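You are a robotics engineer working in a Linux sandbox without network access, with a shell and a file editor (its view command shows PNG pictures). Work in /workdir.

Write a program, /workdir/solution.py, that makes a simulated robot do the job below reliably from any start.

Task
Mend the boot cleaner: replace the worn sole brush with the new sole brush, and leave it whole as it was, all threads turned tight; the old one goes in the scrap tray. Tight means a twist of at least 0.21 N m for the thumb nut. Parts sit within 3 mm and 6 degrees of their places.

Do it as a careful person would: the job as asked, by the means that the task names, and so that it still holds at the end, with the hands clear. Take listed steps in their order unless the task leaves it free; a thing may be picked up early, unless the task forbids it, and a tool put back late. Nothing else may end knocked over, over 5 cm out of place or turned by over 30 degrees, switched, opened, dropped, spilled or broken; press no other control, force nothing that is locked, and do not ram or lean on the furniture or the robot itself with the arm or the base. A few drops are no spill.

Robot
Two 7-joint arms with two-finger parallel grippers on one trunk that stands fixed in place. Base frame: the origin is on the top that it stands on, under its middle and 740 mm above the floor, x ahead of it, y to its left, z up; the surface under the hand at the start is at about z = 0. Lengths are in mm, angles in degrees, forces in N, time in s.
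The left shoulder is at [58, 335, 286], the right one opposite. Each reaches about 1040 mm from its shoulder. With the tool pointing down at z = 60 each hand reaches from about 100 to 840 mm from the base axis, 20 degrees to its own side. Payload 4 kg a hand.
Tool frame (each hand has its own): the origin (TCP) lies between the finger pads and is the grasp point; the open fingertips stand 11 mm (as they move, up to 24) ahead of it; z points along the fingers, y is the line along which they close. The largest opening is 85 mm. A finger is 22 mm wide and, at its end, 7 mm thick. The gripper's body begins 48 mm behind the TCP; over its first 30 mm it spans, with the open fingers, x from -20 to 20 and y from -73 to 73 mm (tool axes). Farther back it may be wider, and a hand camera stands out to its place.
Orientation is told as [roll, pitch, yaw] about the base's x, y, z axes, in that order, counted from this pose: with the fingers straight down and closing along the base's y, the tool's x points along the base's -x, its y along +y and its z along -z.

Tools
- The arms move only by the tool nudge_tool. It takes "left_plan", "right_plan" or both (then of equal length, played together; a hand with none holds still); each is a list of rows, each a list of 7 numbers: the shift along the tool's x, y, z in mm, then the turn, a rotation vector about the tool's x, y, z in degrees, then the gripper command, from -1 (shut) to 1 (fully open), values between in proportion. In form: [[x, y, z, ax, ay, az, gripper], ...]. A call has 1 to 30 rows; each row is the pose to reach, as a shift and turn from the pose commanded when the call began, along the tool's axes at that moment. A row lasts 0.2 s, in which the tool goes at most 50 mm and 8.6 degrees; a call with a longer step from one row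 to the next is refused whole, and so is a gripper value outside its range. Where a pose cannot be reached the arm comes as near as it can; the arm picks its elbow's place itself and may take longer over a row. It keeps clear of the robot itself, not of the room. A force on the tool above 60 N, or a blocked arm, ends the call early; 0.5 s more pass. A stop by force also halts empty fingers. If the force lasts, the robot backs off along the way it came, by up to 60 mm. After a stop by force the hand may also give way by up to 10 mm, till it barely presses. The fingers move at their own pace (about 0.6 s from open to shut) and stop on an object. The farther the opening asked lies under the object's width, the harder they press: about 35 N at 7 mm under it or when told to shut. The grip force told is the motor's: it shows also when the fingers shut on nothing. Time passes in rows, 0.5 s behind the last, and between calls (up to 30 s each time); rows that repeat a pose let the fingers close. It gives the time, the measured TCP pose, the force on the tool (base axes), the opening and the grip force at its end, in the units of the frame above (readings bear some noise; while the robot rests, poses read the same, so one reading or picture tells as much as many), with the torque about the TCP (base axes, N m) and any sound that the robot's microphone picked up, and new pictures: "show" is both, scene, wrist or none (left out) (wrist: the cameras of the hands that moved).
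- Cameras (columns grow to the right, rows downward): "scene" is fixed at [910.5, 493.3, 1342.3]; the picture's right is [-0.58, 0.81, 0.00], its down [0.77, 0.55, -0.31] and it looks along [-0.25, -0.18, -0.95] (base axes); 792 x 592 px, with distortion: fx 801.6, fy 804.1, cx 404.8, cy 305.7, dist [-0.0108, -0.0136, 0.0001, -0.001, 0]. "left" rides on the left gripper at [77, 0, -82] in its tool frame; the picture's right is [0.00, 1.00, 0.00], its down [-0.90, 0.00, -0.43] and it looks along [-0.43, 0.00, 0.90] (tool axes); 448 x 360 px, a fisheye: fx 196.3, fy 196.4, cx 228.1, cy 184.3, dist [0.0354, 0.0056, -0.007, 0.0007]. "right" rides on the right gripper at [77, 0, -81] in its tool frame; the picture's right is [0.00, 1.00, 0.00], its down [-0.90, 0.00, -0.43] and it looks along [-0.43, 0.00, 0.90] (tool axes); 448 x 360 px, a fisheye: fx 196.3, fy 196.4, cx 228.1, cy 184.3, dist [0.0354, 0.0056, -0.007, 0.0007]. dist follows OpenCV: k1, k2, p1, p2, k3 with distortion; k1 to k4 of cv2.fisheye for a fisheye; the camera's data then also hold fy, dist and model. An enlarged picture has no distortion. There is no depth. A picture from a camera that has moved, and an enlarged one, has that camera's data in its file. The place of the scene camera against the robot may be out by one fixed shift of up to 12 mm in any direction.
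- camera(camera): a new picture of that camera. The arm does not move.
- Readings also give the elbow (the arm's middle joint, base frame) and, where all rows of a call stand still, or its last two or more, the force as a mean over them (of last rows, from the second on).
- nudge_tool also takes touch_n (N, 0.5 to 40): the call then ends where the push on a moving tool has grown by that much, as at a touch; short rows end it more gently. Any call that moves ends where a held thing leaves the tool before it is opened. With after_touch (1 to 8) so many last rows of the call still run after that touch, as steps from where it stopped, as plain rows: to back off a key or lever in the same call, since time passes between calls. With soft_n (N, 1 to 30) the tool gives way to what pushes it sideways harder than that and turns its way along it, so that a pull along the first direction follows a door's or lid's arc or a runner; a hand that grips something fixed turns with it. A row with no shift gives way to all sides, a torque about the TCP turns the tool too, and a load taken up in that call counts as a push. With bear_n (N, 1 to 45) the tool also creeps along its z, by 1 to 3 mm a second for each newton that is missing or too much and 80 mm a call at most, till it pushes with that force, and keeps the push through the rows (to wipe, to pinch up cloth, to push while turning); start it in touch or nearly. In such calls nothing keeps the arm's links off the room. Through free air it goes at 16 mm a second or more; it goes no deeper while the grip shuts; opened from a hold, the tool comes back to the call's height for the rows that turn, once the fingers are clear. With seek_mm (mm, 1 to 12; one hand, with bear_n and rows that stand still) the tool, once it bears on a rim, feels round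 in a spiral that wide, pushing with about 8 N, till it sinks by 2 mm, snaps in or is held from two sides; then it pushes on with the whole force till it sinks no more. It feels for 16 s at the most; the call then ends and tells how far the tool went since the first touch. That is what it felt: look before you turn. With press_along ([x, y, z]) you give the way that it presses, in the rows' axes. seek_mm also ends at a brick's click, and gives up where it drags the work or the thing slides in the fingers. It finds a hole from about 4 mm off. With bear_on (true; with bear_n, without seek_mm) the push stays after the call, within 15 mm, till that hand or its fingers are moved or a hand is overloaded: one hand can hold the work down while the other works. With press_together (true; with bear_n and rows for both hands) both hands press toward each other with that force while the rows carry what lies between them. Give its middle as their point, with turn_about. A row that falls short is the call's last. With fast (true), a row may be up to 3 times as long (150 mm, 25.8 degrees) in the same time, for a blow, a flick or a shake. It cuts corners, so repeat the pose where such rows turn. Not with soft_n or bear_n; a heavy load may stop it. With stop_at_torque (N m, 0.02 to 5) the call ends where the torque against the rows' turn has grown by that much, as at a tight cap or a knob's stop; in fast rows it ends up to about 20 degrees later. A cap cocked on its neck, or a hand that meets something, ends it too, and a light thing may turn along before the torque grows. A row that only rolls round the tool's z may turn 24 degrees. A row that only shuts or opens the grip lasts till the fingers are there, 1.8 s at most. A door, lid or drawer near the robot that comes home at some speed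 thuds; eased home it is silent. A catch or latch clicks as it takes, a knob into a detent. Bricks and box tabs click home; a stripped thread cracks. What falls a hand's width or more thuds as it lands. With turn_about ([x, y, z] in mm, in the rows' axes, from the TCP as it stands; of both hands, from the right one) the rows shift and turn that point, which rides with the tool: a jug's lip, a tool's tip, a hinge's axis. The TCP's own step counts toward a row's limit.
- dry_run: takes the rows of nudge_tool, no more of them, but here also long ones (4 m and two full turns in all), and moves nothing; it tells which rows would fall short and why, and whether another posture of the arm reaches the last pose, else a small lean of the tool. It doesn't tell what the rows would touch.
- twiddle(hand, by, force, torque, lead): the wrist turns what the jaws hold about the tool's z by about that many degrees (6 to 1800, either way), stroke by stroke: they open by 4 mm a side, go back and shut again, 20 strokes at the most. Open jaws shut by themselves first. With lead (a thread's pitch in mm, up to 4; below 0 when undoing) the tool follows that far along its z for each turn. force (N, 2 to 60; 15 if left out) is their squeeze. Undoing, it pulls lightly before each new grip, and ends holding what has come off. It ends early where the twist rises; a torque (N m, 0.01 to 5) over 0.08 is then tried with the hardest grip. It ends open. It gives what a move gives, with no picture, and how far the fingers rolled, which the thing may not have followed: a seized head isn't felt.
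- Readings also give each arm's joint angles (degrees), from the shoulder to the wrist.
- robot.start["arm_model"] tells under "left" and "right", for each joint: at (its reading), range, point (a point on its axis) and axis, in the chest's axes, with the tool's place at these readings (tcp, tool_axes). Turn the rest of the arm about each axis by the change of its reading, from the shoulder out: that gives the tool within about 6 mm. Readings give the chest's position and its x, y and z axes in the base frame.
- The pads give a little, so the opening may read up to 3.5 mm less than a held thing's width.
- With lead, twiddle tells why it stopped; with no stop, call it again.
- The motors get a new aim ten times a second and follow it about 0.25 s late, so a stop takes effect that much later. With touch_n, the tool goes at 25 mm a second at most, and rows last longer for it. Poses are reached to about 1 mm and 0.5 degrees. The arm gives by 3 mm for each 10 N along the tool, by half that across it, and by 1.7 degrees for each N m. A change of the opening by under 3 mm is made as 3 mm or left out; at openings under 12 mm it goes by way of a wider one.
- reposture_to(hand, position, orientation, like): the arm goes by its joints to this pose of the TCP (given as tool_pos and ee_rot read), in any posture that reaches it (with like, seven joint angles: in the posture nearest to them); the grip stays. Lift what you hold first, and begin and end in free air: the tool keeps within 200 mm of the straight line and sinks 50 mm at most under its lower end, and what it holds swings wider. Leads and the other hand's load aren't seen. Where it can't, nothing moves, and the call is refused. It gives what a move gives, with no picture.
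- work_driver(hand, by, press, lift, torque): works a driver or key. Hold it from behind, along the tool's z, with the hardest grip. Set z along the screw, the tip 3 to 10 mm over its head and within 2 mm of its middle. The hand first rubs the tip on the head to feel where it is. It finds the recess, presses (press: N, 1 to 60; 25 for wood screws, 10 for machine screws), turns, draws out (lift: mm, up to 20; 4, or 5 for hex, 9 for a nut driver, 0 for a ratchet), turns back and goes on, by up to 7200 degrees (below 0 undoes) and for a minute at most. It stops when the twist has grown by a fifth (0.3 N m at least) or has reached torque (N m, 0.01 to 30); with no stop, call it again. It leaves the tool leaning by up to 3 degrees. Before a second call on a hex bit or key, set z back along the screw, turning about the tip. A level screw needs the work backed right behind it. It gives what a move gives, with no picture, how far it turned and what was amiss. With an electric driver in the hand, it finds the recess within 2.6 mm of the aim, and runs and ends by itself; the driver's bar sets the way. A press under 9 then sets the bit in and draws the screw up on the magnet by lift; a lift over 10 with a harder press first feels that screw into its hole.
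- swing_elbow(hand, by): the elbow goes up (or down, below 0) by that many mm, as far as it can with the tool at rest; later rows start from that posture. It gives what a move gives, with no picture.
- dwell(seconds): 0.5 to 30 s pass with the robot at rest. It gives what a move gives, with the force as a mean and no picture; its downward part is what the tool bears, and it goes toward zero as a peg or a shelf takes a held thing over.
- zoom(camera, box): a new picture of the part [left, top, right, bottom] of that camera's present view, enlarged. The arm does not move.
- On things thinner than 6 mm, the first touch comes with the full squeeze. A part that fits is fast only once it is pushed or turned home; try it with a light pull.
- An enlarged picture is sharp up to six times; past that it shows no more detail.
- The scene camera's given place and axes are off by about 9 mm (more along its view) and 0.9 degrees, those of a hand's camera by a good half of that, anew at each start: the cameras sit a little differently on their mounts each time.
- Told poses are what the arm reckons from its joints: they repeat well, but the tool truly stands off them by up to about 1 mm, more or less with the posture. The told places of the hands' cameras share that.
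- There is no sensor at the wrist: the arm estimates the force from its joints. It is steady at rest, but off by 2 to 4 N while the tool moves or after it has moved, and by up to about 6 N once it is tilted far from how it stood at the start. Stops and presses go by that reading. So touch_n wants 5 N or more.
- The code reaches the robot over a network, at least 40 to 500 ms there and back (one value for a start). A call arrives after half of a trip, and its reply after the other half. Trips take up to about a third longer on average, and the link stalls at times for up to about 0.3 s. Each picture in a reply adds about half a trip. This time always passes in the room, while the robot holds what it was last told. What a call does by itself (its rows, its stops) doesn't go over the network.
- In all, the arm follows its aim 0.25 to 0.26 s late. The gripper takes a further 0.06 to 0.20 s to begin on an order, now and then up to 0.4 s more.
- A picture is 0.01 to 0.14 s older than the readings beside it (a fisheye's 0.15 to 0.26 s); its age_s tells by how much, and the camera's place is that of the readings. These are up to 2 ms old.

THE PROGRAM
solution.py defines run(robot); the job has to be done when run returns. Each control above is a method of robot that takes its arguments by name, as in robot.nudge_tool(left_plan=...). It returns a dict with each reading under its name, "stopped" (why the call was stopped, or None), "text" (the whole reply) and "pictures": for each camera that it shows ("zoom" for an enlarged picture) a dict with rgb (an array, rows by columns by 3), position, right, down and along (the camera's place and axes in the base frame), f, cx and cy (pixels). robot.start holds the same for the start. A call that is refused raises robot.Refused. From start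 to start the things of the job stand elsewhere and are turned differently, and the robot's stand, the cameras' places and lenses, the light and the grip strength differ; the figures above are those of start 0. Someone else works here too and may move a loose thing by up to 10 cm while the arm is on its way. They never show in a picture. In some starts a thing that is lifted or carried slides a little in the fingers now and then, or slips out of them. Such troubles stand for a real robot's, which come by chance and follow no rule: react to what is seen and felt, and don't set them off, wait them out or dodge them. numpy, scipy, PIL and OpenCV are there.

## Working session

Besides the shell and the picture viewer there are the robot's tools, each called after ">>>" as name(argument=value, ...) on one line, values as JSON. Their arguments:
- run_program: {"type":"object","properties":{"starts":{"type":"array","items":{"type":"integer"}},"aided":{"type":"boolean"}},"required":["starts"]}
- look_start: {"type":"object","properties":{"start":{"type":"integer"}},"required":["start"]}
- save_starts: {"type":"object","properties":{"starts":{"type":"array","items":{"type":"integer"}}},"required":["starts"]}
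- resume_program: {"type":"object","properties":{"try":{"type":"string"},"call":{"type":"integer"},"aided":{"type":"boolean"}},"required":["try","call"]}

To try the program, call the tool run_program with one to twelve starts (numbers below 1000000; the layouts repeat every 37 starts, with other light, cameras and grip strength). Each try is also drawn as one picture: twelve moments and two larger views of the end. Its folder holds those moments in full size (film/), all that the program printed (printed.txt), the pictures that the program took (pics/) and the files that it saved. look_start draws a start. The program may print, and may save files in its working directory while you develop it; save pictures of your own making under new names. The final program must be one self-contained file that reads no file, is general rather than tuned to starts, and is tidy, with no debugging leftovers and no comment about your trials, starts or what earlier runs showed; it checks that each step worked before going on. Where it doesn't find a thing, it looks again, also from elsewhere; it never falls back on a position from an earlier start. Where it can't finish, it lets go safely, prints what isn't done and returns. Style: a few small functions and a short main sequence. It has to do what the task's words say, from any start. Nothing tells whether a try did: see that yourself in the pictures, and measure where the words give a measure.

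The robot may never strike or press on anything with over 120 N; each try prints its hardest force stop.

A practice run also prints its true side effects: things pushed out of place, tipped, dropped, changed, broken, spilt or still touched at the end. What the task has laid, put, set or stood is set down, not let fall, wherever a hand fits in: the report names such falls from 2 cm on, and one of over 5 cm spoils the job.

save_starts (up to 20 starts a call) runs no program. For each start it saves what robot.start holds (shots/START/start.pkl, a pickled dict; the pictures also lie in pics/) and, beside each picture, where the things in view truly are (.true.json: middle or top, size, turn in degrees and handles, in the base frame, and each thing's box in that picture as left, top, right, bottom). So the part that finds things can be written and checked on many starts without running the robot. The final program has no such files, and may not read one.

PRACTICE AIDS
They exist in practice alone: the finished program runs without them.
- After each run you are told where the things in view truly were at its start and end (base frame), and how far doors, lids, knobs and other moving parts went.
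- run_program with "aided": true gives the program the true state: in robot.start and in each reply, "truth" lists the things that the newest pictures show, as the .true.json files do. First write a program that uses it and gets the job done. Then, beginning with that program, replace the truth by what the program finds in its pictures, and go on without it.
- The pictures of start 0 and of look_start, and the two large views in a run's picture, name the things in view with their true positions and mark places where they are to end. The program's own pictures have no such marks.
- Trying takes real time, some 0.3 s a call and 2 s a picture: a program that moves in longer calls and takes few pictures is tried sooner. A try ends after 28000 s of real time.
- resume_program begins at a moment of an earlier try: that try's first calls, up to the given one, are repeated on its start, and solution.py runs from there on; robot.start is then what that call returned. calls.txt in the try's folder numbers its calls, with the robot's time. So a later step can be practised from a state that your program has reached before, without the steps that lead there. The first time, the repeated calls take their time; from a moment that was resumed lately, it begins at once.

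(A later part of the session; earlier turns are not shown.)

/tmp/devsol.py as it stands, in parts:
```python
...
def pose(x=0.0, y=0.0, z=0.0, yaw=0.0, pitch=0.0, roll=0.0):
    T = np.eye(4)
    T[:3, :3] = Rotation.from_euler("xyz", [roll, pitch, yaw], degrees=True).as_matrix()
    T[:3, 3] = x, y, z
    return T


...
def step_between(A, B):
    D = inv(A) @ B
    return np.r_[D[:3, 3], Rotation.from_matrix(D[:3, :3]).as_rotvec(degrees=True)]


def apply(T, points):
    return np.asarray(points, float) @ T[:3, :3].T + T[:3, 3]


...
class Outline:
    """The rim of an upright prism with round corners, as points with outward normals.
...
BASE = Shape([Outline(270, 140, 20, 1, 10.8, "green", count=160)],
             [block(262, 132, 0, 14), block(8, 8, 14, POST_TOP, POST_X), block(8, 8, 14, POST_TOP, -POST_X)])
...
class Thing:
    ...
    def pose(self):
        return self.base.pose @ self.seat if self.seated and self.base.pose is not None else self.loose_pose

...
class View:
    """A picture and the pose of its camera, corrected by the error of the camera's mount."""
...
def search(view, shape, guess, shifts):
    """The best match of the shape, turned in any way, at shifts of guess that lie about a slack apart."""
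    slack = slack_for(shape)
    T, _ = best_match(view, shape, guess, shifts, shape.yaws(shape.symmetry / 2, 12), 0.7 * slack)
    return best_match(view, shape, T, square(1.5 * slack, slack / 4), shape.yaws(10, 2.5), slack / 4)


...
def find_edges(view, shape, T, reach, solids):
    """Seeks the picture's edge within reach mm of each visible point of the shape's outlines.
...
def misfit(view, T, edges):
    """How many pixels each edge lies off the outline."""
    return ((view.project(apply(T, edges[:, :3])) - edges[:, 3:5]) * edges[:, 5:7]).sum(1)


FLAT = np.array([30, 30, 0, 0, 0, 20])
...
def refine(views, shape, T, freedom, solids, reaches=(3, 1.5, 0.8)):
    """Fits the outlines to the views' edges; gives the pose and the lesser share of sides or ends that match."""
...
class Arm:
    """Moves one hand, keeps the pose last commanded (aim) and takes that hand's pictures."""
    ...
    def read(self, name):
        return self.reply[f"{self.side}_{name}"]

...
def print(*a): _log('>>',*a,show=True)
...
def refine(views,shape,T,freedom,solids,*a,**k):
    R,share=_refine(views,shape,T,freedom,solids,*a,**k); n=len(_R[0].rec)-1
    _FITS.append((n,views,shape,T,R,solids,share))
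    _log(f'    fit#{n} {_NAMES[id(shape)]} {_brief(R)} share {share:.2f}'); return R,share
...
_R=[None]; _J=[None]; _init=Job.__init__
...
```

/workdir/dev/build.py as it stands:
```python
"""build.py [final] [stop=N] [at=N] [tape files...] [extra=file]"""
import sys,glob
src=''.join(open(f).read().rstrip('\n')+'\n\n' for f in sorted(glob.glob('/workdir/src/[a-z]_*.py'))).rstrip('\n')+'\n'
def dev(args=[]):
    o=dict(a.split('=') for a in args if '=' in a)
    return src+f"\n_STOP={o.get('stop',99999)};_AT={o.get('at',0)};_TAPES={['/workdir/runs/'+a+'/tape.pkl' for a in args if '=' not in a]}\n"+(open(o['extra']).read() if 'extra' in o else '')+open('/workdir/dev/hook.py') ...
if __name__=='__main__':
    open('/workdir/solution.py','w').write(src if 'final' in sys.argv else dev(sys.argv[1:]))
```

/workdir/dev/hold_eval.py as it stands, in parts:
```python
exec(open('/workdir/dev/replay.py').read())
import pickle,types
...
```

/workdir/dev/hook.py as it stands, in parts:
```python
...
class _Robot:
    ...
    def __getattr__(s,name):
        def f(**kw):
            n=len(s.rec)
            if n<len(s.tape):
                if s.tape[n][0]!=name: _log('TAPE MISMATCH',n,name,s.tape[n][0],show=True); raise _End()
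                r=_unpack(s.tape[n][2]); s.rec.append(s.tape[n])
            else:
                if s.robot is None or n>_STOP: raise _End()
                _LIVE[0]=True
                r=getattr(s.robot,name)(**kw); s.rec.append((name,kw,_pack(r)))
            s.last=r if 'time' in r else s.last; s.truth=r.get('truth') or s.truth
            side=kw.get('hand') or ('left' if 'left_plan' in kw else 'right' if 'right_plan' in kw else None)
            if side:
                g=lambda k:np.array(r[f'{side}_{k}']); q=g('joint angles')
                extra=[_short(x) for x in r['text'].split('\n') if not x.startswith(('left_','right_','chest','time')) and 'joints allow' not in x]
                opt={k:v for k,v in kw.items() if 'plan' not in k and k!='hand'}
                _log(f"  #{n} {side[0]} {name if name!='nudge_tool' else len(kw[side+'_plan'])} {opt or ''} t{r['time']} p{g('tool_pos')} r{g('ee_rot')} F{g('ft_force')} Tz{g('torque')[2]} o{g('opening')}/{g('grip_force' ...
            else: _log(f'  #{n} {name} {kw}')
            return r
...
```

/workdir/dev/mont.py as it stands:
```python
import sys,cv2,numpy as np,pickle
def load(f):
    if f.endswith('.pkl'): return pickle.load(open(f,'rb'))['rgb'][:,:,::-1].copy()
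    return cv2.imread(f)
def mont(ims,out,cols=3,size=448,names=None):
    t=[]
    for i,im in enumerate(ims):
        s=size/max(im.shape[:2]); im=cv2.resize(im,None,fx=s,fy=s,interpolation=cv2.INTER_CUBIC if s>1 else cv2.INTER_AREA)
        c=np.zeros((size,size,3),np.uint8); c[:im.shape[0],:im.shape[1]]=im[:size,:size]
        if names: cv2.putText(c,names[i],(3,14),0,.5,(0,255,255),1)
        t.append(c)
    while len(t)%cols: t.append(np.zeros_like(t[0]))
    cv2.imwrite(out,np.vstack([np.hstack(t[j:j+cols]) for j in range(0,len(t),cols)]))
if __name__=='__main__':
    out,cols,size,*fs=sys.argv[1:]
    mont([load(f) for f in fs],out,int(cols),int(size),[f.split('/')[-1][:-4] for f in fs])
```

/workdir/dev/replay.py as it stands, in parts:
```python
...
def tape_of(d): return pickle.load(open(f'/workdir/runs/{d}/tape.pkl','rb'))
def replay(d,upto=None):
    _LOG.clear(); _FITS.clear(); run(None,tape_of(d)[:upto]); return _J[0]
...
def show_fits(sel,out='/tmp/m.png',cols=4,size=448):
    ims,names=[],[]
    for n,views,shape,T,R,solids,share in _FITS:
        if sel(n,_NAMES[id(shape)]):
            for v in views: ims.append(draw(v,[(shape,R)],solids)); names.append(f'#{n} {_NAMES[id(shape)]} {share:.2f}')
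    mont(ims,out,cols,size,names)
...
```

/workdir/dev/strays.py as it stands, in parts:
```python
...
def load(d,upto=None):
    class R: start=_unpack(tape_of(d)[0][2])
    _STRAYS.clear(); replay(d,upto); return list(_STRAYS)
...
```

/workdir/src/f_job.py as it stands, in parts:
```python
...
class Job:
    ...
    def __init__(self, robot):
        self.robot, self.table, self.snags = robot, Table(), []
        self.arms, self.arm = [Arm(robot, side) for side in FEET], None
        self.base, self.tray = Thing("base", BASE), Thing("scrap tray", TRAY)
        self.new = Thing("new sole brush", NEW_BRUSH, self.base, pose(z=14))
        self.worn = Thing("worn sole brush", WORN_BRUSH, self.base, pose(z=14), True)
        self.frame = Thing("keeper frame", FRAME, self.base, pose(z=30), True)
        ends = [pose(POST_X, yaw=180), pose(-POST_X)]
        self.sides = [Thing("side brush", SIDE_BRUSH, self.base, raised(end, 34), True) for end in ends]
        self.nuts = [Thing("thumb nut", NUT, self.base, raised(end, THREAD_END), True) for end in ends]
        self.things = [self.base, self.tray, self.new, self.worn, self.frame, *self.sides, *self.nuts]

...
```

View /tmp/m.png

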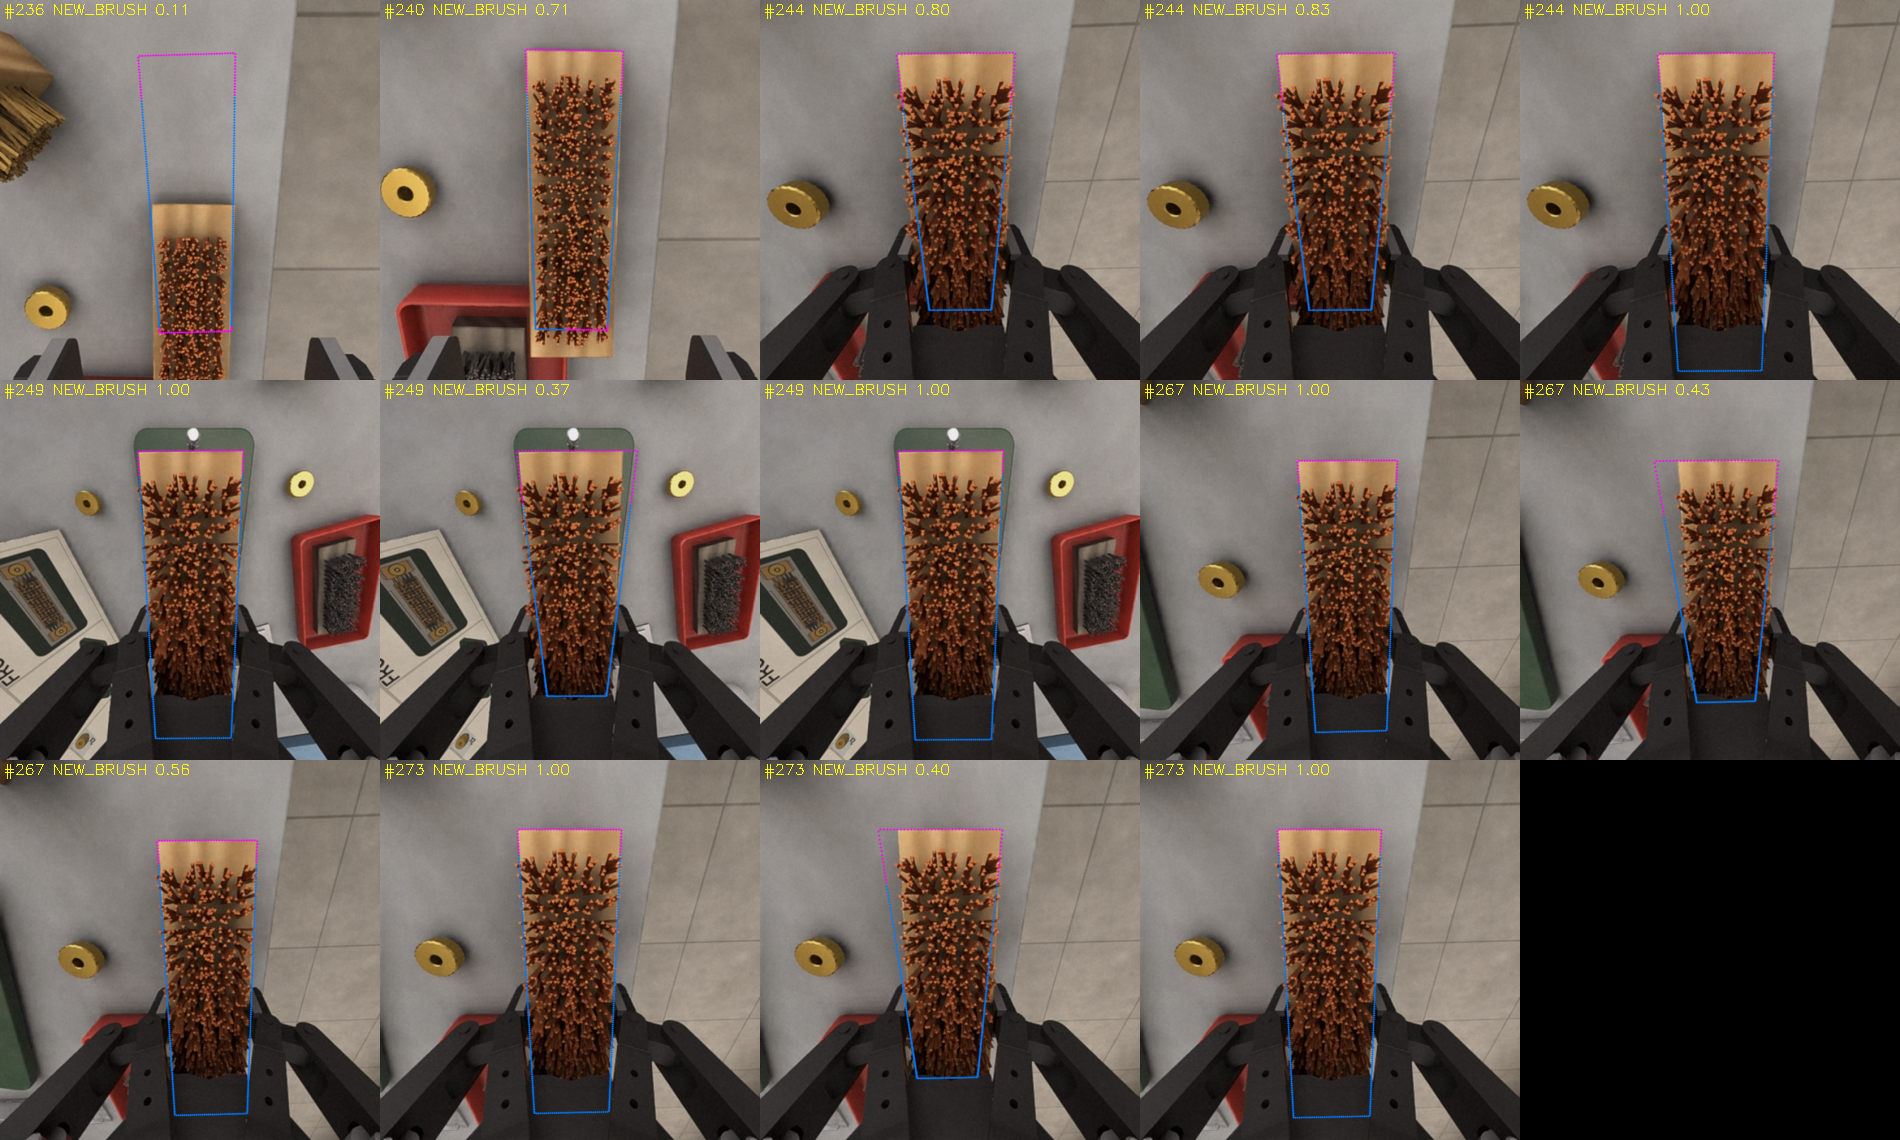

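```bash
cd /workdir; cat > /tmp/q.py <<'E'
exec(open('/workdir/dev/replay.py').read())
import io,contextlib
t=tape_of('039_start88'); print(t[208][2]['text'][:500]); print(np.round(t[208][1]['right_plan'],0)[[0,1,2,-4,-1]])
with contextlib.redirect_stdout(io.StringIO()):
    try: replay('039_start39',275)
    except BaseException as e: print(e)
show_fits(lambda n,s: n>=250 and s=='SIDE_BRUSH', cols=4,size=450)
E
python3 /tmp/q.py 2>&1 | tail -12; bash dev/lg.sh 039_start39 252 263 180; cat src/a_geometry.py | sed -n 1,94p
```

```text
left_elbow: [-35.8, 394.1, 689.8]
right_tool_pos: [752.3, -157.9, 82.9]
right_ee_rot: [24.5, 4.8, -74.0]
right_ft_force: [2.4, -0.2, 0.0]
right_mean force: [2.18, -0.2, 0.05]
right_torque: [-0.07, 0.16, -0.04]
ri
>> [[   2.   10.  -20.   -0.    0.    0.   -0.]
 [   4.   20.  -39.   -0.    0.    0.   -0.]
 [   4.   20.  -39.    0.    0.    0.   -0.]
 [  60. -125. -106.    2.    8.  -16.   -0.]
 [  60. -125. -106.    2.    8.  -16.   -0.]]
 #252 r 21 t622.1 p[453.5 163.7 138.7] r[-0.4 0.4 -14.4] F[1.3 -0.2 1. ] Tz-0.04 o74.3/0.0 q3,7 -30,101 
 #253 r 6 t623.9 p[450.7 180.6 134.8] r[-0.4 0.4 0. ] F[-1. -1. -1.4] Tz-0.02 o74.3/0.0 q3,7 -33,114 
 fit#254 SIDE_BRUSH [449.3 181.5 0. 179.2 0. 0. ] share 1.00
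 #255 r 8 t626.1 p[447.9 181.2 105. ] r[-0.1 0.3 -0.9] F[0.2 1.4 0. ] Tz-0.09 o74.3/0.1 q3,7 -32,112 
 #256 r 1 {6.0} t628.2 p[448.4 181.3 65.7] r[-0.2 0.3 -0.9] F[-0.8 0.9 1.6] Tz-0.09 o74.3/0.1 q3,7 -31,111 
 #257 r 1 t629.6 p[448.3 181.2 65.6] r[-0.2 0.4 -0.9] F[-1.1 1.8 1.7] Tz-0.15 o50.0/33.1 q3,7 -32,111 
 fit#258 SIDE_BRUSH [441.7 180.9 6.5 179.2 0. 0. ] share 0.68
 fit#258 SIDE_BRUSH [441.7 180.9 6.5 179.2 0. 0. ] share 0.68
 fit#258 SIDE_BRUSH [436.9 180.9 7. 179.1 -4.4 0. ] share 0.76
 hold change [-7. 0.3 6.4 0. -0. 0. ] now [-7. 0.3 -59.6 -180. 0. 0. ]
 #259 r 5 {12} t632.2 p[448.2 182.2 72.4] r[-0.2 0.3 -0.9] F[-1.2 0.4 -0.5] Tz-0.15 o50.0/32.9 q3,7 -32,111 
 #260 r 1 {12} t633.0 p[447.7 181.9 79.2] r[-0.2 0.4 -0.9] F[0. 0.6 -1.8] Tz-0.03 o50.0/32.8 q3,7 -32,111 
place side brush base
 #261 r 21 t637.8 p[453.9 45. 196.9] r[-0.1 -0.2 -120.6] F[-0.5 0.7 -1.8] Tz-0.11 o50.0/32.6 q3,7 -9,12 
 #262 r 8 t639.9 p[450.3 12.4 196.7] r[0.1 -0.4 -150.3] F[-1.3 1. 0.2] Tz-0.04 o50.0/33.3 q3,7 -2,-12 
 fit#263 SIDE_BRUSH [452.5 13.8 133.9 29.6 0. 0. ] share 0.68
 fit#263 SIDE_BRUSH [449.9 11.3 130.8 29.7 0. 0. ] share 0.76
 fit#263 SIDE_BRUSH [453.3 14.3 133.9 29.6 -1. 0. ] share 0.68
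 hold change [4.2 -1.2 -3.8 -0. -0. -0.2] now [-2.8 -0.8 -63.4 179.9 0. 0. ]
"""Mends the boot cleaner: takes it apart, swaps the sole brush and builds it up again.

Poses are 4x4 matrices in the base frame, in mm. A hand's pose has its origin at the TCP, z up
the wrist, y along the fingers' travel and the camera on its -x side. A part's pose has its
origin in the middle of its underside.
"""
from contextlib import suppress
from functools import partial
from itertools import product

import cv2
import numpy as np
from numpy.linalg import inv, norm
from scipy import ndimage
from scipy.optimize import least_squares, minimize
from scipy.spatial.transform import Rotation


class Unfinished(Exception):
    """The job cannot go on."""


class Setback(Unfinished):
    """A step failed in a way that another attempt may mend."""


# ---------------------------------------------------------------- poses

def pose(x=0.0, y=0.0, z=0.0, yaw=0.0, pitch=0.0, roll=0.0):
    T = np.eye(4)
    T[:3, :3] = Rotation.from_euler("xyz", [roll, pitch, yaw], degrees=True).as_matrix()
    T[:3, 3] = x, y, z
    return T


def step(d):
    """The pose of a shift and a rotation vector in degrees."""
    T = pose(*d[:3])
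    T[:3, :3] = Rotation.from_rotvec(d[3:], degrees=True).as_matrix()
    return T


def step_between(A, B):
    D = inv(A) @ B
    return np.r_[D[:3, 3], Rotation.from_matrix(D[:3, :3]).as_rotvec(degrees=True)]


def apply(T, points):
    return np.asarray(points, float) @ T[:3, :3].T + T[:3, 3]


def wrap(angle):
    return (angle + 180) % 360 - 180


def bearing(v):
    return np.degrees(np.arctan2(v[1], v[0]))


def yaw_of(T):
    return bearing(T[:2, 0])


def tilt_of(T):
    return np.degrees(np.arccos(np.clip(T[2, 2], -1, 1)))


def raised(T, dz):
    return pose(z=dz) @ T


def at_height(T, z):
    return raised(T, z - T[2, 3])


def levelled(T):
    return pose(*T[:3, 3], yaw_of(T))


def apart(A, B):
    return norm(A[:2, 3] - B[:2, 3])


def grid(*axes):
    return np.stack(np.meshgrid(*axes, indexing="ij"), -1).reshape(-1, len(axes))


def span(reach, pitch):
    return np.arange(-int(reach / pitch), int(reach / pitch) + 1) * pitch


def square(reach, pitch):
    return grid(span(reach, pitch), span(reach, pitch))
```

View /tmp/m.png

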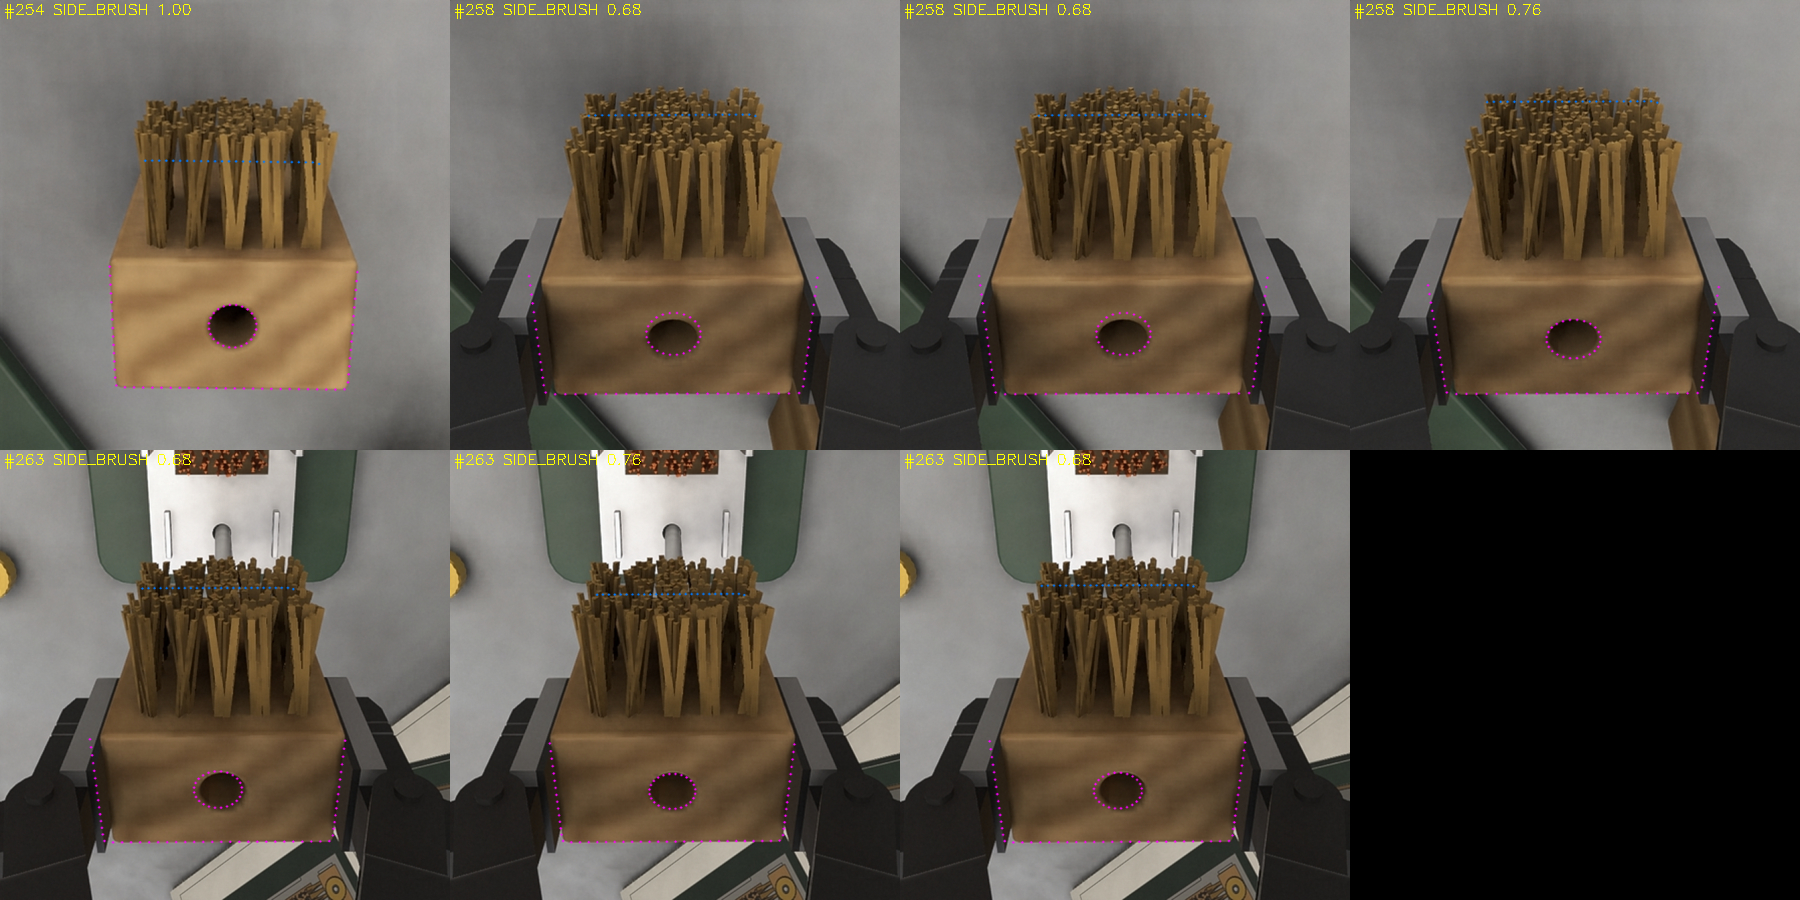

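```bash
cd /workdir; cat > dev/holds.py <<'E'
import sys,glob,re,collections,numpy as np
np.set_printoptions(precision=1,suppress=True,linewidth=200)
num=lambda s:np.array([float(v) for v in s.split()])
S=collections.defaultdict(list)
for a in sys.argv[1:]:
  for f in sorted(glob.glob(f'/workdir/runs/{a}*/log.txt')):
    cur=None;n=0
    for l in open(f):
        if l.startswith(('pick ','place ')): cur=l.split()[0]
        m=re.search(r'fit#(\d+) (\w+)',l)
        if m: n,name=m[1],m[2]
        m=re.search(r'hold change \[(.*?)\] now \[(.*?)\]',l)
        if m: S[name,cur].append((f.split('/')[-2],n,num(m[1]),num(m[2])))
for k in sorted(S):
    v=np.array([x[2] for x in S[k]]); odd=(np.abs(v[:,2])>1.8)|(np.abs(v[:,4])>1)
    print(k,len(v),'mean',v[~odd].mean(0)[:3],'std',v[~odd].std(0)[:3],'odd',odd.sum())
    print('   ',' '.join(f'{x[0][1:3]}_{x[0][9:]}#{x[1]}:x{x[2][0]:.0f}z{x[2][2]:.0f}'+(f'p{x[2][4]:.0f}' if abs(x[2][4])>1 else '')+('R' if k[0]=='SIDE_BRUSH' and abs(x[3][3])>90 else '') for x,o in zip(S[k],odd) if o))
E
python3 dev/holds.py 039 038 036
```

```text
('BASE', 'place') 36 mean [0. 0. 0.] std [0. 0. 0.] odd 0
    
('FRAME', 'pick') 34 mean [-0.1  0.3  0. ] std [0.6 0.6 0.8] odd 1
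    36_74#265:x0z2
('FRAME', 'place') 70 mean [0.2 0.3 0. ] std [0.5 0.5 0.5] odd 8
    39_43#233:x-0z-5 39_54#254:x-0z-6 38_74#155:x1z-7 38_87#296:x-0z-5 36_74#149:x0z2 36_74#252:x1z2p2 36_86#145:x-1z-5 36_87#245:x-0z-5
('NEW_BRUSH', 'pick') 38 mean [-0.1  0.4 -0.1] std [1.4 0.6 0.7] odd 1
    39_88#244:x-5z23p-14
('NEW_BRUSH', 'place') 49 mean [-0.2 -0.   0.2] std [1.4 0.5 0.7] odd 4
    39_43#213:x0z-8 38_74#246:x0z-6 38_83#231:x0z-8 36_74#198:x-0z-5
('NUT', 'pick') 57 mean [-0.1  0.5  0. ] std [0.6 0.6 0.9] odd 1
    39_44#368:x-2z2
('NUT', 'place') 126 mean [ 0.   0.4 -0.4] std [0.9 0.6 0.6] odd 8
    39_38#397:x-0z0p-3 39_39#112:x0z-2 39_43#110:x0z-2 39_54#90:x1z-2 38_54#90:x1z-2 38_54#135:x1z-2 36_76#64:x-1z-2 36_76#107:x-1z-2
('SIDE_BRUSH', 'pick') 63 mean [ 0.2  0.4 -0.3] std [0.5 0.5 0.8] odd 1
    39_39#258:x-7z6R
('SIDE_BRUSH', 'place') 130 mean [-0.5  0.4 -0.1] std [0.9 0.6 0.7] odd 13
    39_39#263:x4z-4R 39_39#284:x4z-3R 39_43#124:x-1z-2p1 39_43#262:x-2z-2p-4R 39_50#158:x-1z-3p-4R 38_62#144:x1z-2p4 38_62#248:x2z-2p5 38_74#141:x0z-2p-4R 38_83#180:x-0z-2p4 36_83#154:x-2z-0p3 36_87#148:x-0z-2R 36_88#136:x0z-4p2 36_90#119:x-2z1p2
('WORN_BRUSH', 'pick') 1 mean [0. 0. 0.] std [0. 0. 0.] odd 0
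    
('WORN_BRUSH', 'place') 1 mean [0. 0. 0.] std [0. 0. 0.] odd 0
    
```

```bash
cd /workdir; cat dev/hook.py | sed -n 1,100p; cat dev/x_cal.py | head -30
```

```text
# ======== development hooks ========
import pickle as _pk, os as _os, sys as _sys, time as _time, traceback as _tb, glob as _glob
np.set_printoptions(precision=1, suppress=True, linewidth=220)
_LOG=[]; _LIVE=[True]
def _log(*a,show=False):
    s=' '.join(map(str,a)); _LOG.append(s)
    if show and _LIVE[0]: _print(s)
_print=print
def print(*a): _log('>>',*a,show=True)
def _brief(T): return np.r_[T[:3,3],yaw_of(T),Rotation.from_matrix(T[:3,:3]).as_euler('xyz',degrees=True)[[1,0]]]
def _pack(r):
    r=dict(r); r['pictures']={k:{**p,'rgb':cv2.imencode('.png',p['rgb'])[1]} for k,p in (r.get('pictures') or {}).items()}; return r
def _unpack(r):
    r=dict(r); r['pictures']={k:{**p,'rgb':cv2.imdecode(p['rgb'],1)} for k,p in r['pictures'].items()}; return r
def _short(x):
    import re
    x=re.sub(r'stopped in row (\d+) \(\w+ hand\): ',r'STOP\1 ',x); x=re.sub('the force on the tool changed by as much as was asked.*','touch',x)
    return x.replace('; the commanded pose is now the measured one','').replace(' tool went since the first touch','')[:400]
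class _End(BaseException): pass
class _Robot:
    def __init__(s,robot,tape):
        s.robot,s.tape,s.rec=robot,tape,[]; s.Refused=robot.Refused if robot else RuntimeError
        s.start=_unpack(tape[0][2]) if tape else robot.start; s.rec.append(('start',{},_pack(s.start))); s.last=s.start; s.truth=[]
        _LIVE[0]=not tape
    def __getattr__(s,name):
        def f(**kw):
            n=len(s.rec)
            if n<len(s.tape):
                if s.tape[n][0]!=name: _log('TAPE MISMATCH',n,name,s.tape[n][0],show=True); raise _End()
                r=_unpack(s.tape[n][2]); s.rec.append(s.tape[n])
            else:
                if s.robot is None or n>_STOP: raise _End()
                _LIVE[0]=True
                r=getattr(s.robot,name)(**kw); s.rec.append((name,kw,_pack(r)))
            s.last=r if 'time' in r else s.last; s.truth=r.get('truth') or s.truth
            side=kw.get('hand') or ('left' if 'left_plan' in kw else 'right' if 'right_plan' in kw else None)
            if side:
                g=lambda k:np.array(r[f'{side}_{k}']); q=g('joint angles')
                extra=[_short(x) for x in r['text'].split('\n') if not x.startswith(('left_','right_','chest','time')) and 'joints allow' not in x]
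                opt={k:v for k,v in kw.items() if 'plan' not in k and k!='hand'}
                _log(f"  #{n} {side[0]} {name if name!='nudge_tool' else len(kw[side+'_plan'])} {opt or ''} t{r['time']} p{g('tool_pos')} r{g('ee_rot')} F{g('ft_force')} Tz{g('torque')[2]} o{g('opening')}/{g('grip_force')} q3,7 {q[2]:.0f},{q[6]:.0f}",extra or '')
            else: _log(f'  #{n} {name} {kw}')
            return r
        return f
_FITS=[]
def _wrap(cls,name,fmt):
    old=getattr(cls,name)
    def f(self,*a,**k):
        _log(f'{name}',fmt(self,*a,**k) if fmt else ''); return old(self,*a,**k)
    f.__name__=name; setattr(cls,name,f)
for _n in ('pick','place','move','take_off','put_on','recover','track_down','fetch','turn_up','sits','locate','hand_over','find'):
    if hasattr(Job,_n): _wrap(Job,_n,lambda s,*a,**k:' '.join(x.name for x in a if isinstance(x,Thing)))
_NAMES={id(v):k for k,v in list(globals().items()) if isinstance(v,Shape)}
_refine=refine
def refine(views,shape,T,freedom,solids,*a,**k):
    R,share=_refine(views,shape,T,freedom,solids,*a,**k); n=len(_R[0].rec)-1
    _FITS.append((n,views,shape,T,R,solids,share))
    _log(f'    fit#{n} {_NAMES[id(shape)]} {_brief(R)} share {share:.2f}'); return R,share
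_calibrate=calibrate
def calibrate(*a):
    m,T,e=_calibrate(*a); _log('    calib',np.round(step_between(np.eye(4),m),2).tolist(),_brief(T),f'{e:.2f}'); return m,T,e
_mh=Job.measure_hold
def _measure_hold(s,*a):
    h=s.arm.hold; r=_mh(s,*a); _log('    hold change',step_between(np.eye(4),s.arm.hold@inv(h)),'now',_brief(s.arm.hold)); return r
Job.measure_hold=_measure_hold
_lo=Job.lower
def _lower(s,hand,*a):
    r=_lo(s,hand,*a); _log('    lowered',s.arm.load.name,'off',step_between(hand,s.arm.pose)); return r
Job.lower=_lower
_rp=resting_pose
def resting_pose(views,shape,place,solids):
    T,o=_rp(views,shape,place,solids); _STRAYS.append((views,shape,place,solids,T,o))
    _log('    rest',apply(T,shape.corners.mean(0)),'tilt',round(tilt_of(T)),'yaw',round(yaw_of(T)),'xz',T[2,0].round(1),f'overlap {o:.2f}','| true',[(x['centre'],x.get('tilt'),x['yaw']) for x in _R[0].truth if x['name']==('thumb nut' if shape is NUT else 'side brush') and norm(np.array(x['centre'][:2])-place[:2])<70]); return T,o
_STRAYS=[]
_R=[None]; _J=[None]; _init=Job.__init__
def _ji(s,r): _init(s,r); _J[0]=s
Job.__init__=_ji
_run=run
def run(robot,tape=None):
    if tape is None:
        tape=[]
        if robot.start['time']>0:
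            for f in _TAPES:
                t=_pk.load(open(f,'rb'))
                k=[i for i,x in enumerate(t) if abs(x[2].get('time',0)-robot.start['time'])<.3 and np.allclose(x[2]['left_tool_pos']+x[2]['right_tool_pos'],robot.start['left_tool_pos']+robot.start['right_tool_pos'],atol=1.5)]
                if k: tape=t[:(_AT if _AT else k[0])+1]; break
            else: _print('no tape'); return
    r=_R[0]=_Robot(robot,tape); t0=_time.process_time()
    try: _run(r)
    except _End: pass
    except Exception: _log(_tb.format_exc(),show=True)
    finally:
        _log(f'calls {len(r.rec)-1} time {r.last["time"]} cpu {_time.process_time()-t0:.0f}',show=True)
        if robot is not None:
            _pk.dump(r.rec,open('tape.pkl','wb')); open('log.txt','w').write('\n'.join(_LOG)+'\n')
def run(robot):
    job=Job(robot); job.survey(job.base); out={}
    for arm in (job.arm,[a for a in job.arms if a is not job.arm][0]):
        job.take_up(arm); V=[]; t=np.sign(arm.polar(arm.aim)[3] or 1)
        L=[(115,0,0,380),(0,0,0,380),(-115,0,0,380),(-115,0,0,200),(0,0,0,200),(115,0,0,200),(90,0,110,220),(90,0,-110,220),(0,0,110,220),(0,0,-110,220),(-90,0,110,220),(-90,0,-110,220),(115,40,0,380),(115,0,-50,220),(0,0,50,220),(-115,70,0,220)]
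        for roll,x,y,z in L:
            v=job.view(job.base,arm.rolled(at_height(job.base.pose,z),t*roll)@pose(x,y)); V.append((v.lens,v.solids,arm.aim.copy()))
        out[arm.side]=(V,arm.mount,arm.camera)
    import pickle; pickle.dump((out,job.base.pose,job.solids(job.base)),open('cal.pkl','wb'))
```

```bash
cd /workdir; cat > /tmp/col.py <<'E'
exec(open('/workdir/dev/replay.py').read())
import io,contextlib
d=sys.argv[1]
CAL=[]
_c2=calibrate
def calibrate(views,T,solids):
    CAL.append((len(_R[0].rec)-1,_J[0].arm.side,[(v.lens,v.solids) for v in views],T,solids)); return _c2(views,T,solids)
SIDE={}
_v=Arm.view
def view(s,*a):
    v=_v(s,*a); v.side=s.side; v.hand=s.aim.copy(); return v
Arm.view=view
with contextlib.redirect_stdout(io.StringIO()):
    try: replay(d)
    except BaseException as e: print(e)
t=tape_of(d); F=[]
for n,views,shape,T,R,solids,share in _FITS:
    tr=[x for x in t[n][2].get('truth') or [] if 'base' in x['name']]
    if shape is BASE and n>CAL[0][0] and n not in [c[0] for c in CAL] and tr and share>.6:
        v=views[0]; F.append((n,v.side,v.lens,v.solids,v.hand,R,solids,tr[0]))
pickle.dump((CAL,F),open(f'/tmp/base_{d}.pkl','wb'))
print(d,len(CAL),len(F))
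E
nproc; ls runs | grep ^039 | xargs -P 4 -n1 python3 /tmp/col.py 2>&1 | tail -12
```

```text
2
```

```bash
cd /workdir; ls -la /tmp/base_* | head -14
```

```text
-rw-r--r-- 1 agent agent 21763166 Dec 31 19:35 /tmp/base_039_start38.pkl
-rw-r--r-- 1 agent agent 21158361 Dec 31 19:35 /tmp/base_039_start39.pkl
-rw-r--r-- 1 agent agent 21158830 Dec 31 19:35 /tmp/base_039_start41.pkl
-rw-r--r-- 1 agent agent 21763467 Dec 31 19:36 /tmp/base_039_start43.pkl
-rw-r--r-- 1 agent agent 17527076 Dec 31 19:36 /tmp/base_039_start44.pkl
-rw-r--r-- 1 agent agent 21764565 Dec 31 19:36 /tmp/base_039_start45.pkl
-rw-r--r-- 1 agent agent 19949699 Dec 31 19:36 /tmp/base_039_start46.pkl
-rw-r--r-- 1 agent agent 21763008 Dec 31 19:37 /tmp/base_039_start49.pkl
-rw-r--r-- 1 agent agent 21159625 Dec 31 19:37 /tmp/base_039_start50.pkl
-rw-r--r-- 1 agent agent 21160559 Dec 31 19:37 /tmp/base_039_start54.pkl
-rw-r--r-- 1 agent agent 16920893 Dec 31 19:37 /tmp/base_039_start87.pkl
-rw-r--r-- 1 agent agent 10278260 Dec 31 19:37 /tmp/base_039_start88.pkl
```

```bash
cd /workdir; cat > /tmp/fil.py <<'E'
import sys,pickle,glob
for f in 'a_geometry b_shapes c_vision'.split(): exec(open(f'/workdir/src/{f}.py').read())
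np.set_printoptions(precision=2,suppress=True,linewidth=200)
def model(L,W,bottom,top,rb,rt):
    o=Outline(L,W,20,bottom,top,'green',count=160)
    def sil(eye):
        d=eye[...,None,:]-o.points; a=(d*o.normals).sum(-1); ang=np.arctan2(a,d[...,2])
        r=np.where(a>0,rb,rt); z=np.where(a>0,bottom+rb,top-rt)-r*np.sin(ang)-top
        return o.points+(r*(np.cos(ang)-1))[...,None]*o.normals+z[...,None]*[0,0,1]
    o.silhouette=sil; BASE.outlines=[o]
def mk(lens,solids,mount=np.eye(4)):
    v=View(lens,mount); v.solids=solids; return v
D=[pickle.load(open(f,'rb')) for f in sorted(glob.glob('/tmp/base_039*.pkl'))]
def test(*p,res=False):
    model(*p); S={}; RES=[]; errs=[]; M=[]
    for CAL,F in D:
        mounts={}
        for n,side,vs,T,solids in CAL:
            views=[mk(*v) for v in vs]; m,B,e=calibrate(views,T,solids); mounts[side]=m; errs.append(e); M.append(step_between(np.eye(4),m))
            for v in views if res else []:
                E=find_edges(v,BASE,B,1,solids)[0]; eye=apply(inv(B),v.pose[:3,3]); o=BASE.outlines[0]
                nn=o.normals[np.argmin(norm(E[:,None,:2]-o.points[None,:,:2],axis=2),1)]
                RES+=list(zip(np.degrees(np.arctan2(((eye-E[:,:3])*nn).sum(1),eye[2])),-misfit(v,B,E)*E[:,7]))
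        for n,side,lens,vsol,hand,R,solids,tr in F:
            if side not in mounts or hand[2,3]>230: continue
            T,share=refine([mk(lens,vsol,mounts[side])],BASE,R,FLAT,solids)
            e=T[:2,3]-tr['centre'][:2]
            if norm(e)>5: continue
            rel=(hand[:2,3]-T[:2,3])@hand[:2,:2]; al=abs(hand[:2,0]@T[:2,0])>.95
            S.setdefault((al,int(round(rel[0]/100))),[]).append(e@hand[:2,:2])
    print(p,'cal err %.3f'%np.mean(errs),'mount',np.mean(M,0))
    for k in sorted(S): print('   ',k,len(S[k]),np.mean(S[k],0),np.std(S[k],0))
    if res:
        RES=np.array(RES)
        print('  ',' '.join(f'{a}:{np.median(RES[(RES[:,0]>=a)&(RES[:,0]<a+8),1]):.2f}' for a in range(-56,32,8) if ((RES[:,0]>=a)&(RES[:,0]<a+8)).sum()>10))
for p in eval(sys.argv[1]): test(*p,res=True)
E
time python3 /tmp/fil.py "[(270,140,1,10.8,0,0),(270,140,0,14,3,3),(270,140,0,14,2,5)]"
```

```text
(270, 140, 1, 10.8, 0, 0) cal err 0.231 mount [ 0.09  0.07 -1.73 -0.13  0.02  0.03]
    (np.False_, -1) 32 [0.11 0.74] [1.   1.38]
    (np.False_, 0) 21 [-0.75 -0.29] [0.72 0.87]
    (np.False_, 1) 20 [ 0.08 -0.22] [0.72 0.62]
    (np.True_, -1) 74 [1.43 0.2 ] [0.78 1.17]
    (np.True_, 0) 71 [0.01 0.23] [0.86 0.88]
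    (np.True_, 1) 12 [ 0.06 -0.21] [0.58 0.78]
   -48:0.76 -40:0.11 -32:-0.07 -24:-0.04 -16:0.00 -8:-0.06 0:-0.13 8:-0.89
(270, 140, 0, 14, 3, 3) cal err 0.239 mount [ 0.07  0.56 -2.27 -0.11  0.02  0.04]
    (np.False_, -1) 33 [0.15 0.63] [1.   1.23]
    (np.False_, 0) 20 [-0.67 -0.37] [0.63 0.78]
    (np.False_, 1) 20 [ 0.15 -0.22] [0.74 0.6 ]
    (np.True_, -1) 74 [1.34 0.2 ] [0.79 1.07]
    (np.True_, 0) 71 [0.06 0.24] [0.83 0.88]
    (np.True_, 1) 12 [ 0.27 -0.24] [0.6  0.77]
   -48:0.30 -40:-0.02 -32:-0.09 -24:-0.01 -16:0.04 -8:-0.07 0:-0.17 8:-0.93
(270, 140, 0, 14, 2, 5) cal err 0.229 mount [ 0.06 -0.08 -0.95 -0.11  0.03  0.04]
    (np.False_, -1) 33 [0.05 0.65] [0.98 1.25]
    (np.False_, 0) 20 [-0.67 -0.32] [0.66 0.76]
    (np.False_, 1) 20 [ 0.18 -0.23] [0.72 0.58]
    (np.True_, -1) 74 [1.24 0.21] [0.78 1.1 ]
    (np.True_, 0) 71 [0.01 0.24] [0.84 0.87]
    (np.True_, 1) 12 [ 0.31 -0.24] [0.62 0.77]
   -48:0.13 -40:-0.09 -32:-0.10 -24:0.02 -16:0.08 -8:-0.04 0:-0.14 8:-0.79
real	0m30.993s
user	0m41.129s
sys	0m0.276s
```

```bash
cd /workdir; time python3 /tmp/fil.py "[(270,140,6,10.8,0,0),(270,140,10.8,10.8,0,0),(270,140,6,11.5,0,0),(270,140,4,14,3,5),(270,140,0,14,7,5)]"
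```

```text
(270, 140, 6, 10.8, 0, 0) cal err 0.212 mount [ 0.08  0.2  -1.6  -0.11  0.02  0.06]
    (np.False_, -1) 33 [-0.03  0.43] [0.9  1.05]
    (np.False_, 0) 19 [-0.87 -0.43] [0.4  0.75]
    (np.False_, 1) 21 [ 0.11 -0.15] [0.75 0.63]
    (np.True_, -1) 74 [0.74 0.17] [0.78 1.02]
    (np.True_, 0) 71 [0.13 0.2 ] [0.82 0.87]
    (np.True_, 1) 12 [ 0.13 -0.29] [0.58 0.8 ]
   -48:0.67 -40:0.22 -32:-0.02 -24:-0.05 -16:-0.01 -8:-0.08 0:-0.08 8:-0.29
(270, 140, 10.8, 10.8, 0, 0) cal err 0.208 mount [ 0.06  0.41 -1.48 -0.08  0.02  0.06]
    (np.False_, -1) 34 [-0.07  0.16] [0.81 0.93]
    (np.False_, 0) 18 [-0.92 -0.43] [0.24 0.73]
    (np.False_, 1) 21 [ 0.06 -0.12] [0.75 0.66]
    (np.True_, -1) 74 [0.13 0.15] [0.8  0.94]
    (np.True_, 0) 71 [0.26 0.16] [0.8  0.88]
    (np.True_, 1) 12 [ 0.2  -0.38] [0.59 0.84]
   -48:0.56 -40:0.30 -32:0.04 -24:-0.04 -16:-0.04 -8:-0.10 0:-0.03 8:0.11
(270, 140, 6, 11.5, 0, 0) cal err 0.228 mount [ 0.08  0.5  -2.13 -0.11  0.02  0.05]
    (np.False_, -1) 33 [0.03 0.43] [0.9  1.05]
    (np.False_, 0) 19 [-0.84 -0.43] [0.39 0.74]
    (np.False_, 1) 21 [ 0.11 -0.16] [0.77 0.63]
    (np.True_, -1) 74 [0.86 0.16] [0.78 1.01]
    (np.True_, 0) 71 [0.15 0.21] [0.82 0.87]
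    (np.True_, 1) 12 [ 0.16 -0.29] [0.61 0.79]
   -48:0.61 -40:0.17 -32:-0.04 -24:-0.05 -16:-0.02 -8:-0.09 0:-0.12 8:-0.41
(270, 140, 4, 14, 3, 5) cal err 0.209 mount [ 0.07  0.06 -0.84 -0.09  0.02  0.06]
    (np.False_, -1) 34 [-0.05  0.33] [0.89 0.98]
    (np.False_, 0) 18 [-0.81 -0.42] [0.3  0.71]
    (np.False_, 1) 21 [ 0.21 -0.15] [0.74 0.61]
    (np.True_, -1) 74 [0.6  0.17] [0.78 0.98]
    (np.True_, 0) 71 [0.12 0.2 ] [0.81 0.87]
    (np.True_, 1) 12 [ 0.38 -0.32] [0.63 0.79]
   -48:0.07 -40:-0.02 -32:-0.05 -24:0.02 -16:0.05 -8:-0.06 0:-0.09 8:-0.21
(270, 140, 0, 14, 7, 5) cal err 0.211 mount [ 0.07  0.05 -0.84 -0.09  0.02  0.06]
    (np.False_, -1) 33 [-0.02  0.35] [0.88 1.  ]
    (np.False_, 0) 19 [-0.85 -0.39] [0.35 0.71]
    (np.False_, 1) 21 [ 0.21 -0.14] [0.74 0.61]
    (np.True_, -1) 74 [0.64 0.17] [0.78 0.98]
    (np.True_, 0) 71 [0.12 0.2 ] [0.81 0.87]
    (np.True_, 1) 12 [ 0.38 -0.31] [0.63 0.78]
   -48:0.08 -40:-0.02 -32:-0.05 -24:0.02 -16:0.05 -8:-0.06 0:-0.09 8:-0.26
real	0m50.724s
user	1m7.571s
sys	0m0.300s
```

```bash
cd /workdir; time python3 /tmp/fil.py "[(270,140,10,10,0,0),(270,140,9.3,9.3,0,0),(270.6,140.6,10,10,0,0),(270,140,9,14,0,5)]"
```

```text
(270, 140, 10, 10, 0, 0) cal err 0.207 mount [ 0.07  0.07 -0.77 -0.08  0.02  0.06]
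    (np.False_, -1) 34 [-0.08  0.15] [0.81 0.92]
    (np.False_, 0) 18 [-0.91 -0.42] [0.24 0.73]
    (np.False_, 1) 21 [ 0.06 -0.11] [0.74 0.66]
    (np.True_, -1) 74 [0.11 0.15] [0.8  0.94]
    (np.True_, 0) 71 [0.26 0.17] [0.8  0.88]
    (np.True_, 1) 12 [ 0.21 -0.37] [0.6  0.84]
   -48:0.57 -40:0.31 -32:0.04 -24:-0.03 -16:-0.04 -8:-0.09 0:-0.03 8:0.11
(270, 140, 9.3, 9.3, 0, 0) cal err 0.203 mount [ 0.05 -0.22 -0.18 -0.09  0.02  0.07]
    (np.False_, -1) 34 [-0.09  0.16] [0.81 0.93]
    (np.False_, 0) 18 [-0.92 -0.41] [0.24 0.71]
    (np.False_, 1) 21 [ 0.07 -0.12] [0.76 0.66]
    (np.True_, -1) 74 [0.11 0.15] [0.8  0.95]
    (np.True_, 0) 71 [0.24 0.16] [0.79 0.88]
    (np.True_, 1) 12 [ 0.2  -0.38] [0.61 0.84]
   -40:0.35 -32:0.05 -24:-0.02 -16:-0.04 -8:-0.09 0:-0.02 8:0.12
(270.6, 140.6, 10, 10, 0, 0) cal err 0.236 mount [ 0.07  0.07 -1.91 -0.12  0.01  0.07]
    (np.False_, -1) 34 [-0.1   0.29] [0.85 1.  ]
    (np.False_, 0) 18 [-0.78 -0.53] [0.3  0.82]
    (np.False_, 1) 21 [-0.25 -0.17] [0.74 0.67]
    (np.True_, -1) 74 [0.26 0.15] [0.8 1. ]
    (np.True_, 0) 71 [-0.01  0.16] [0.84 0.88]
    (np.True_, 1) 12 [-0.42 -0.32] [0.57 0.86]
   -48:1.09 -40:0.49 -32:0.05 -24:-0.09 -16:-0.08 -8:-0.18 0:-0.11 8:0.03
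(270, 140, 9, 14, 0, 5) cal err 0.207 mount [ 0.06  0.15 -0.78 -0.08  0.02  0.07]
    (np.False_, -1) 34 [-0.04  0.2 ] [0.84 0.94]
    (np.False_, 0) 18 [-0.85 -0.4 ] [0.25 0.71]
    (np.False_, 1) 21 [ 0.18 -0.13] [0.74 0.64]
    (np.True_, -1) 74 [0.32 0.16] [0.79 0.95]
    (np.True_, 0) 71 [0.18 0.18] [0.8  0.87]
    (np.True_, 1) 12 [ 0.41 -0.35] [0.63 0.81]
   -48:0.01 -40:-0.01 -32:-0.03 -24:0.02 -16:0.04 -8:-0.07 0:-0.07 8:-0.01
real	0m40.108s
user	0m53.608s
sys	0m0.180s
```

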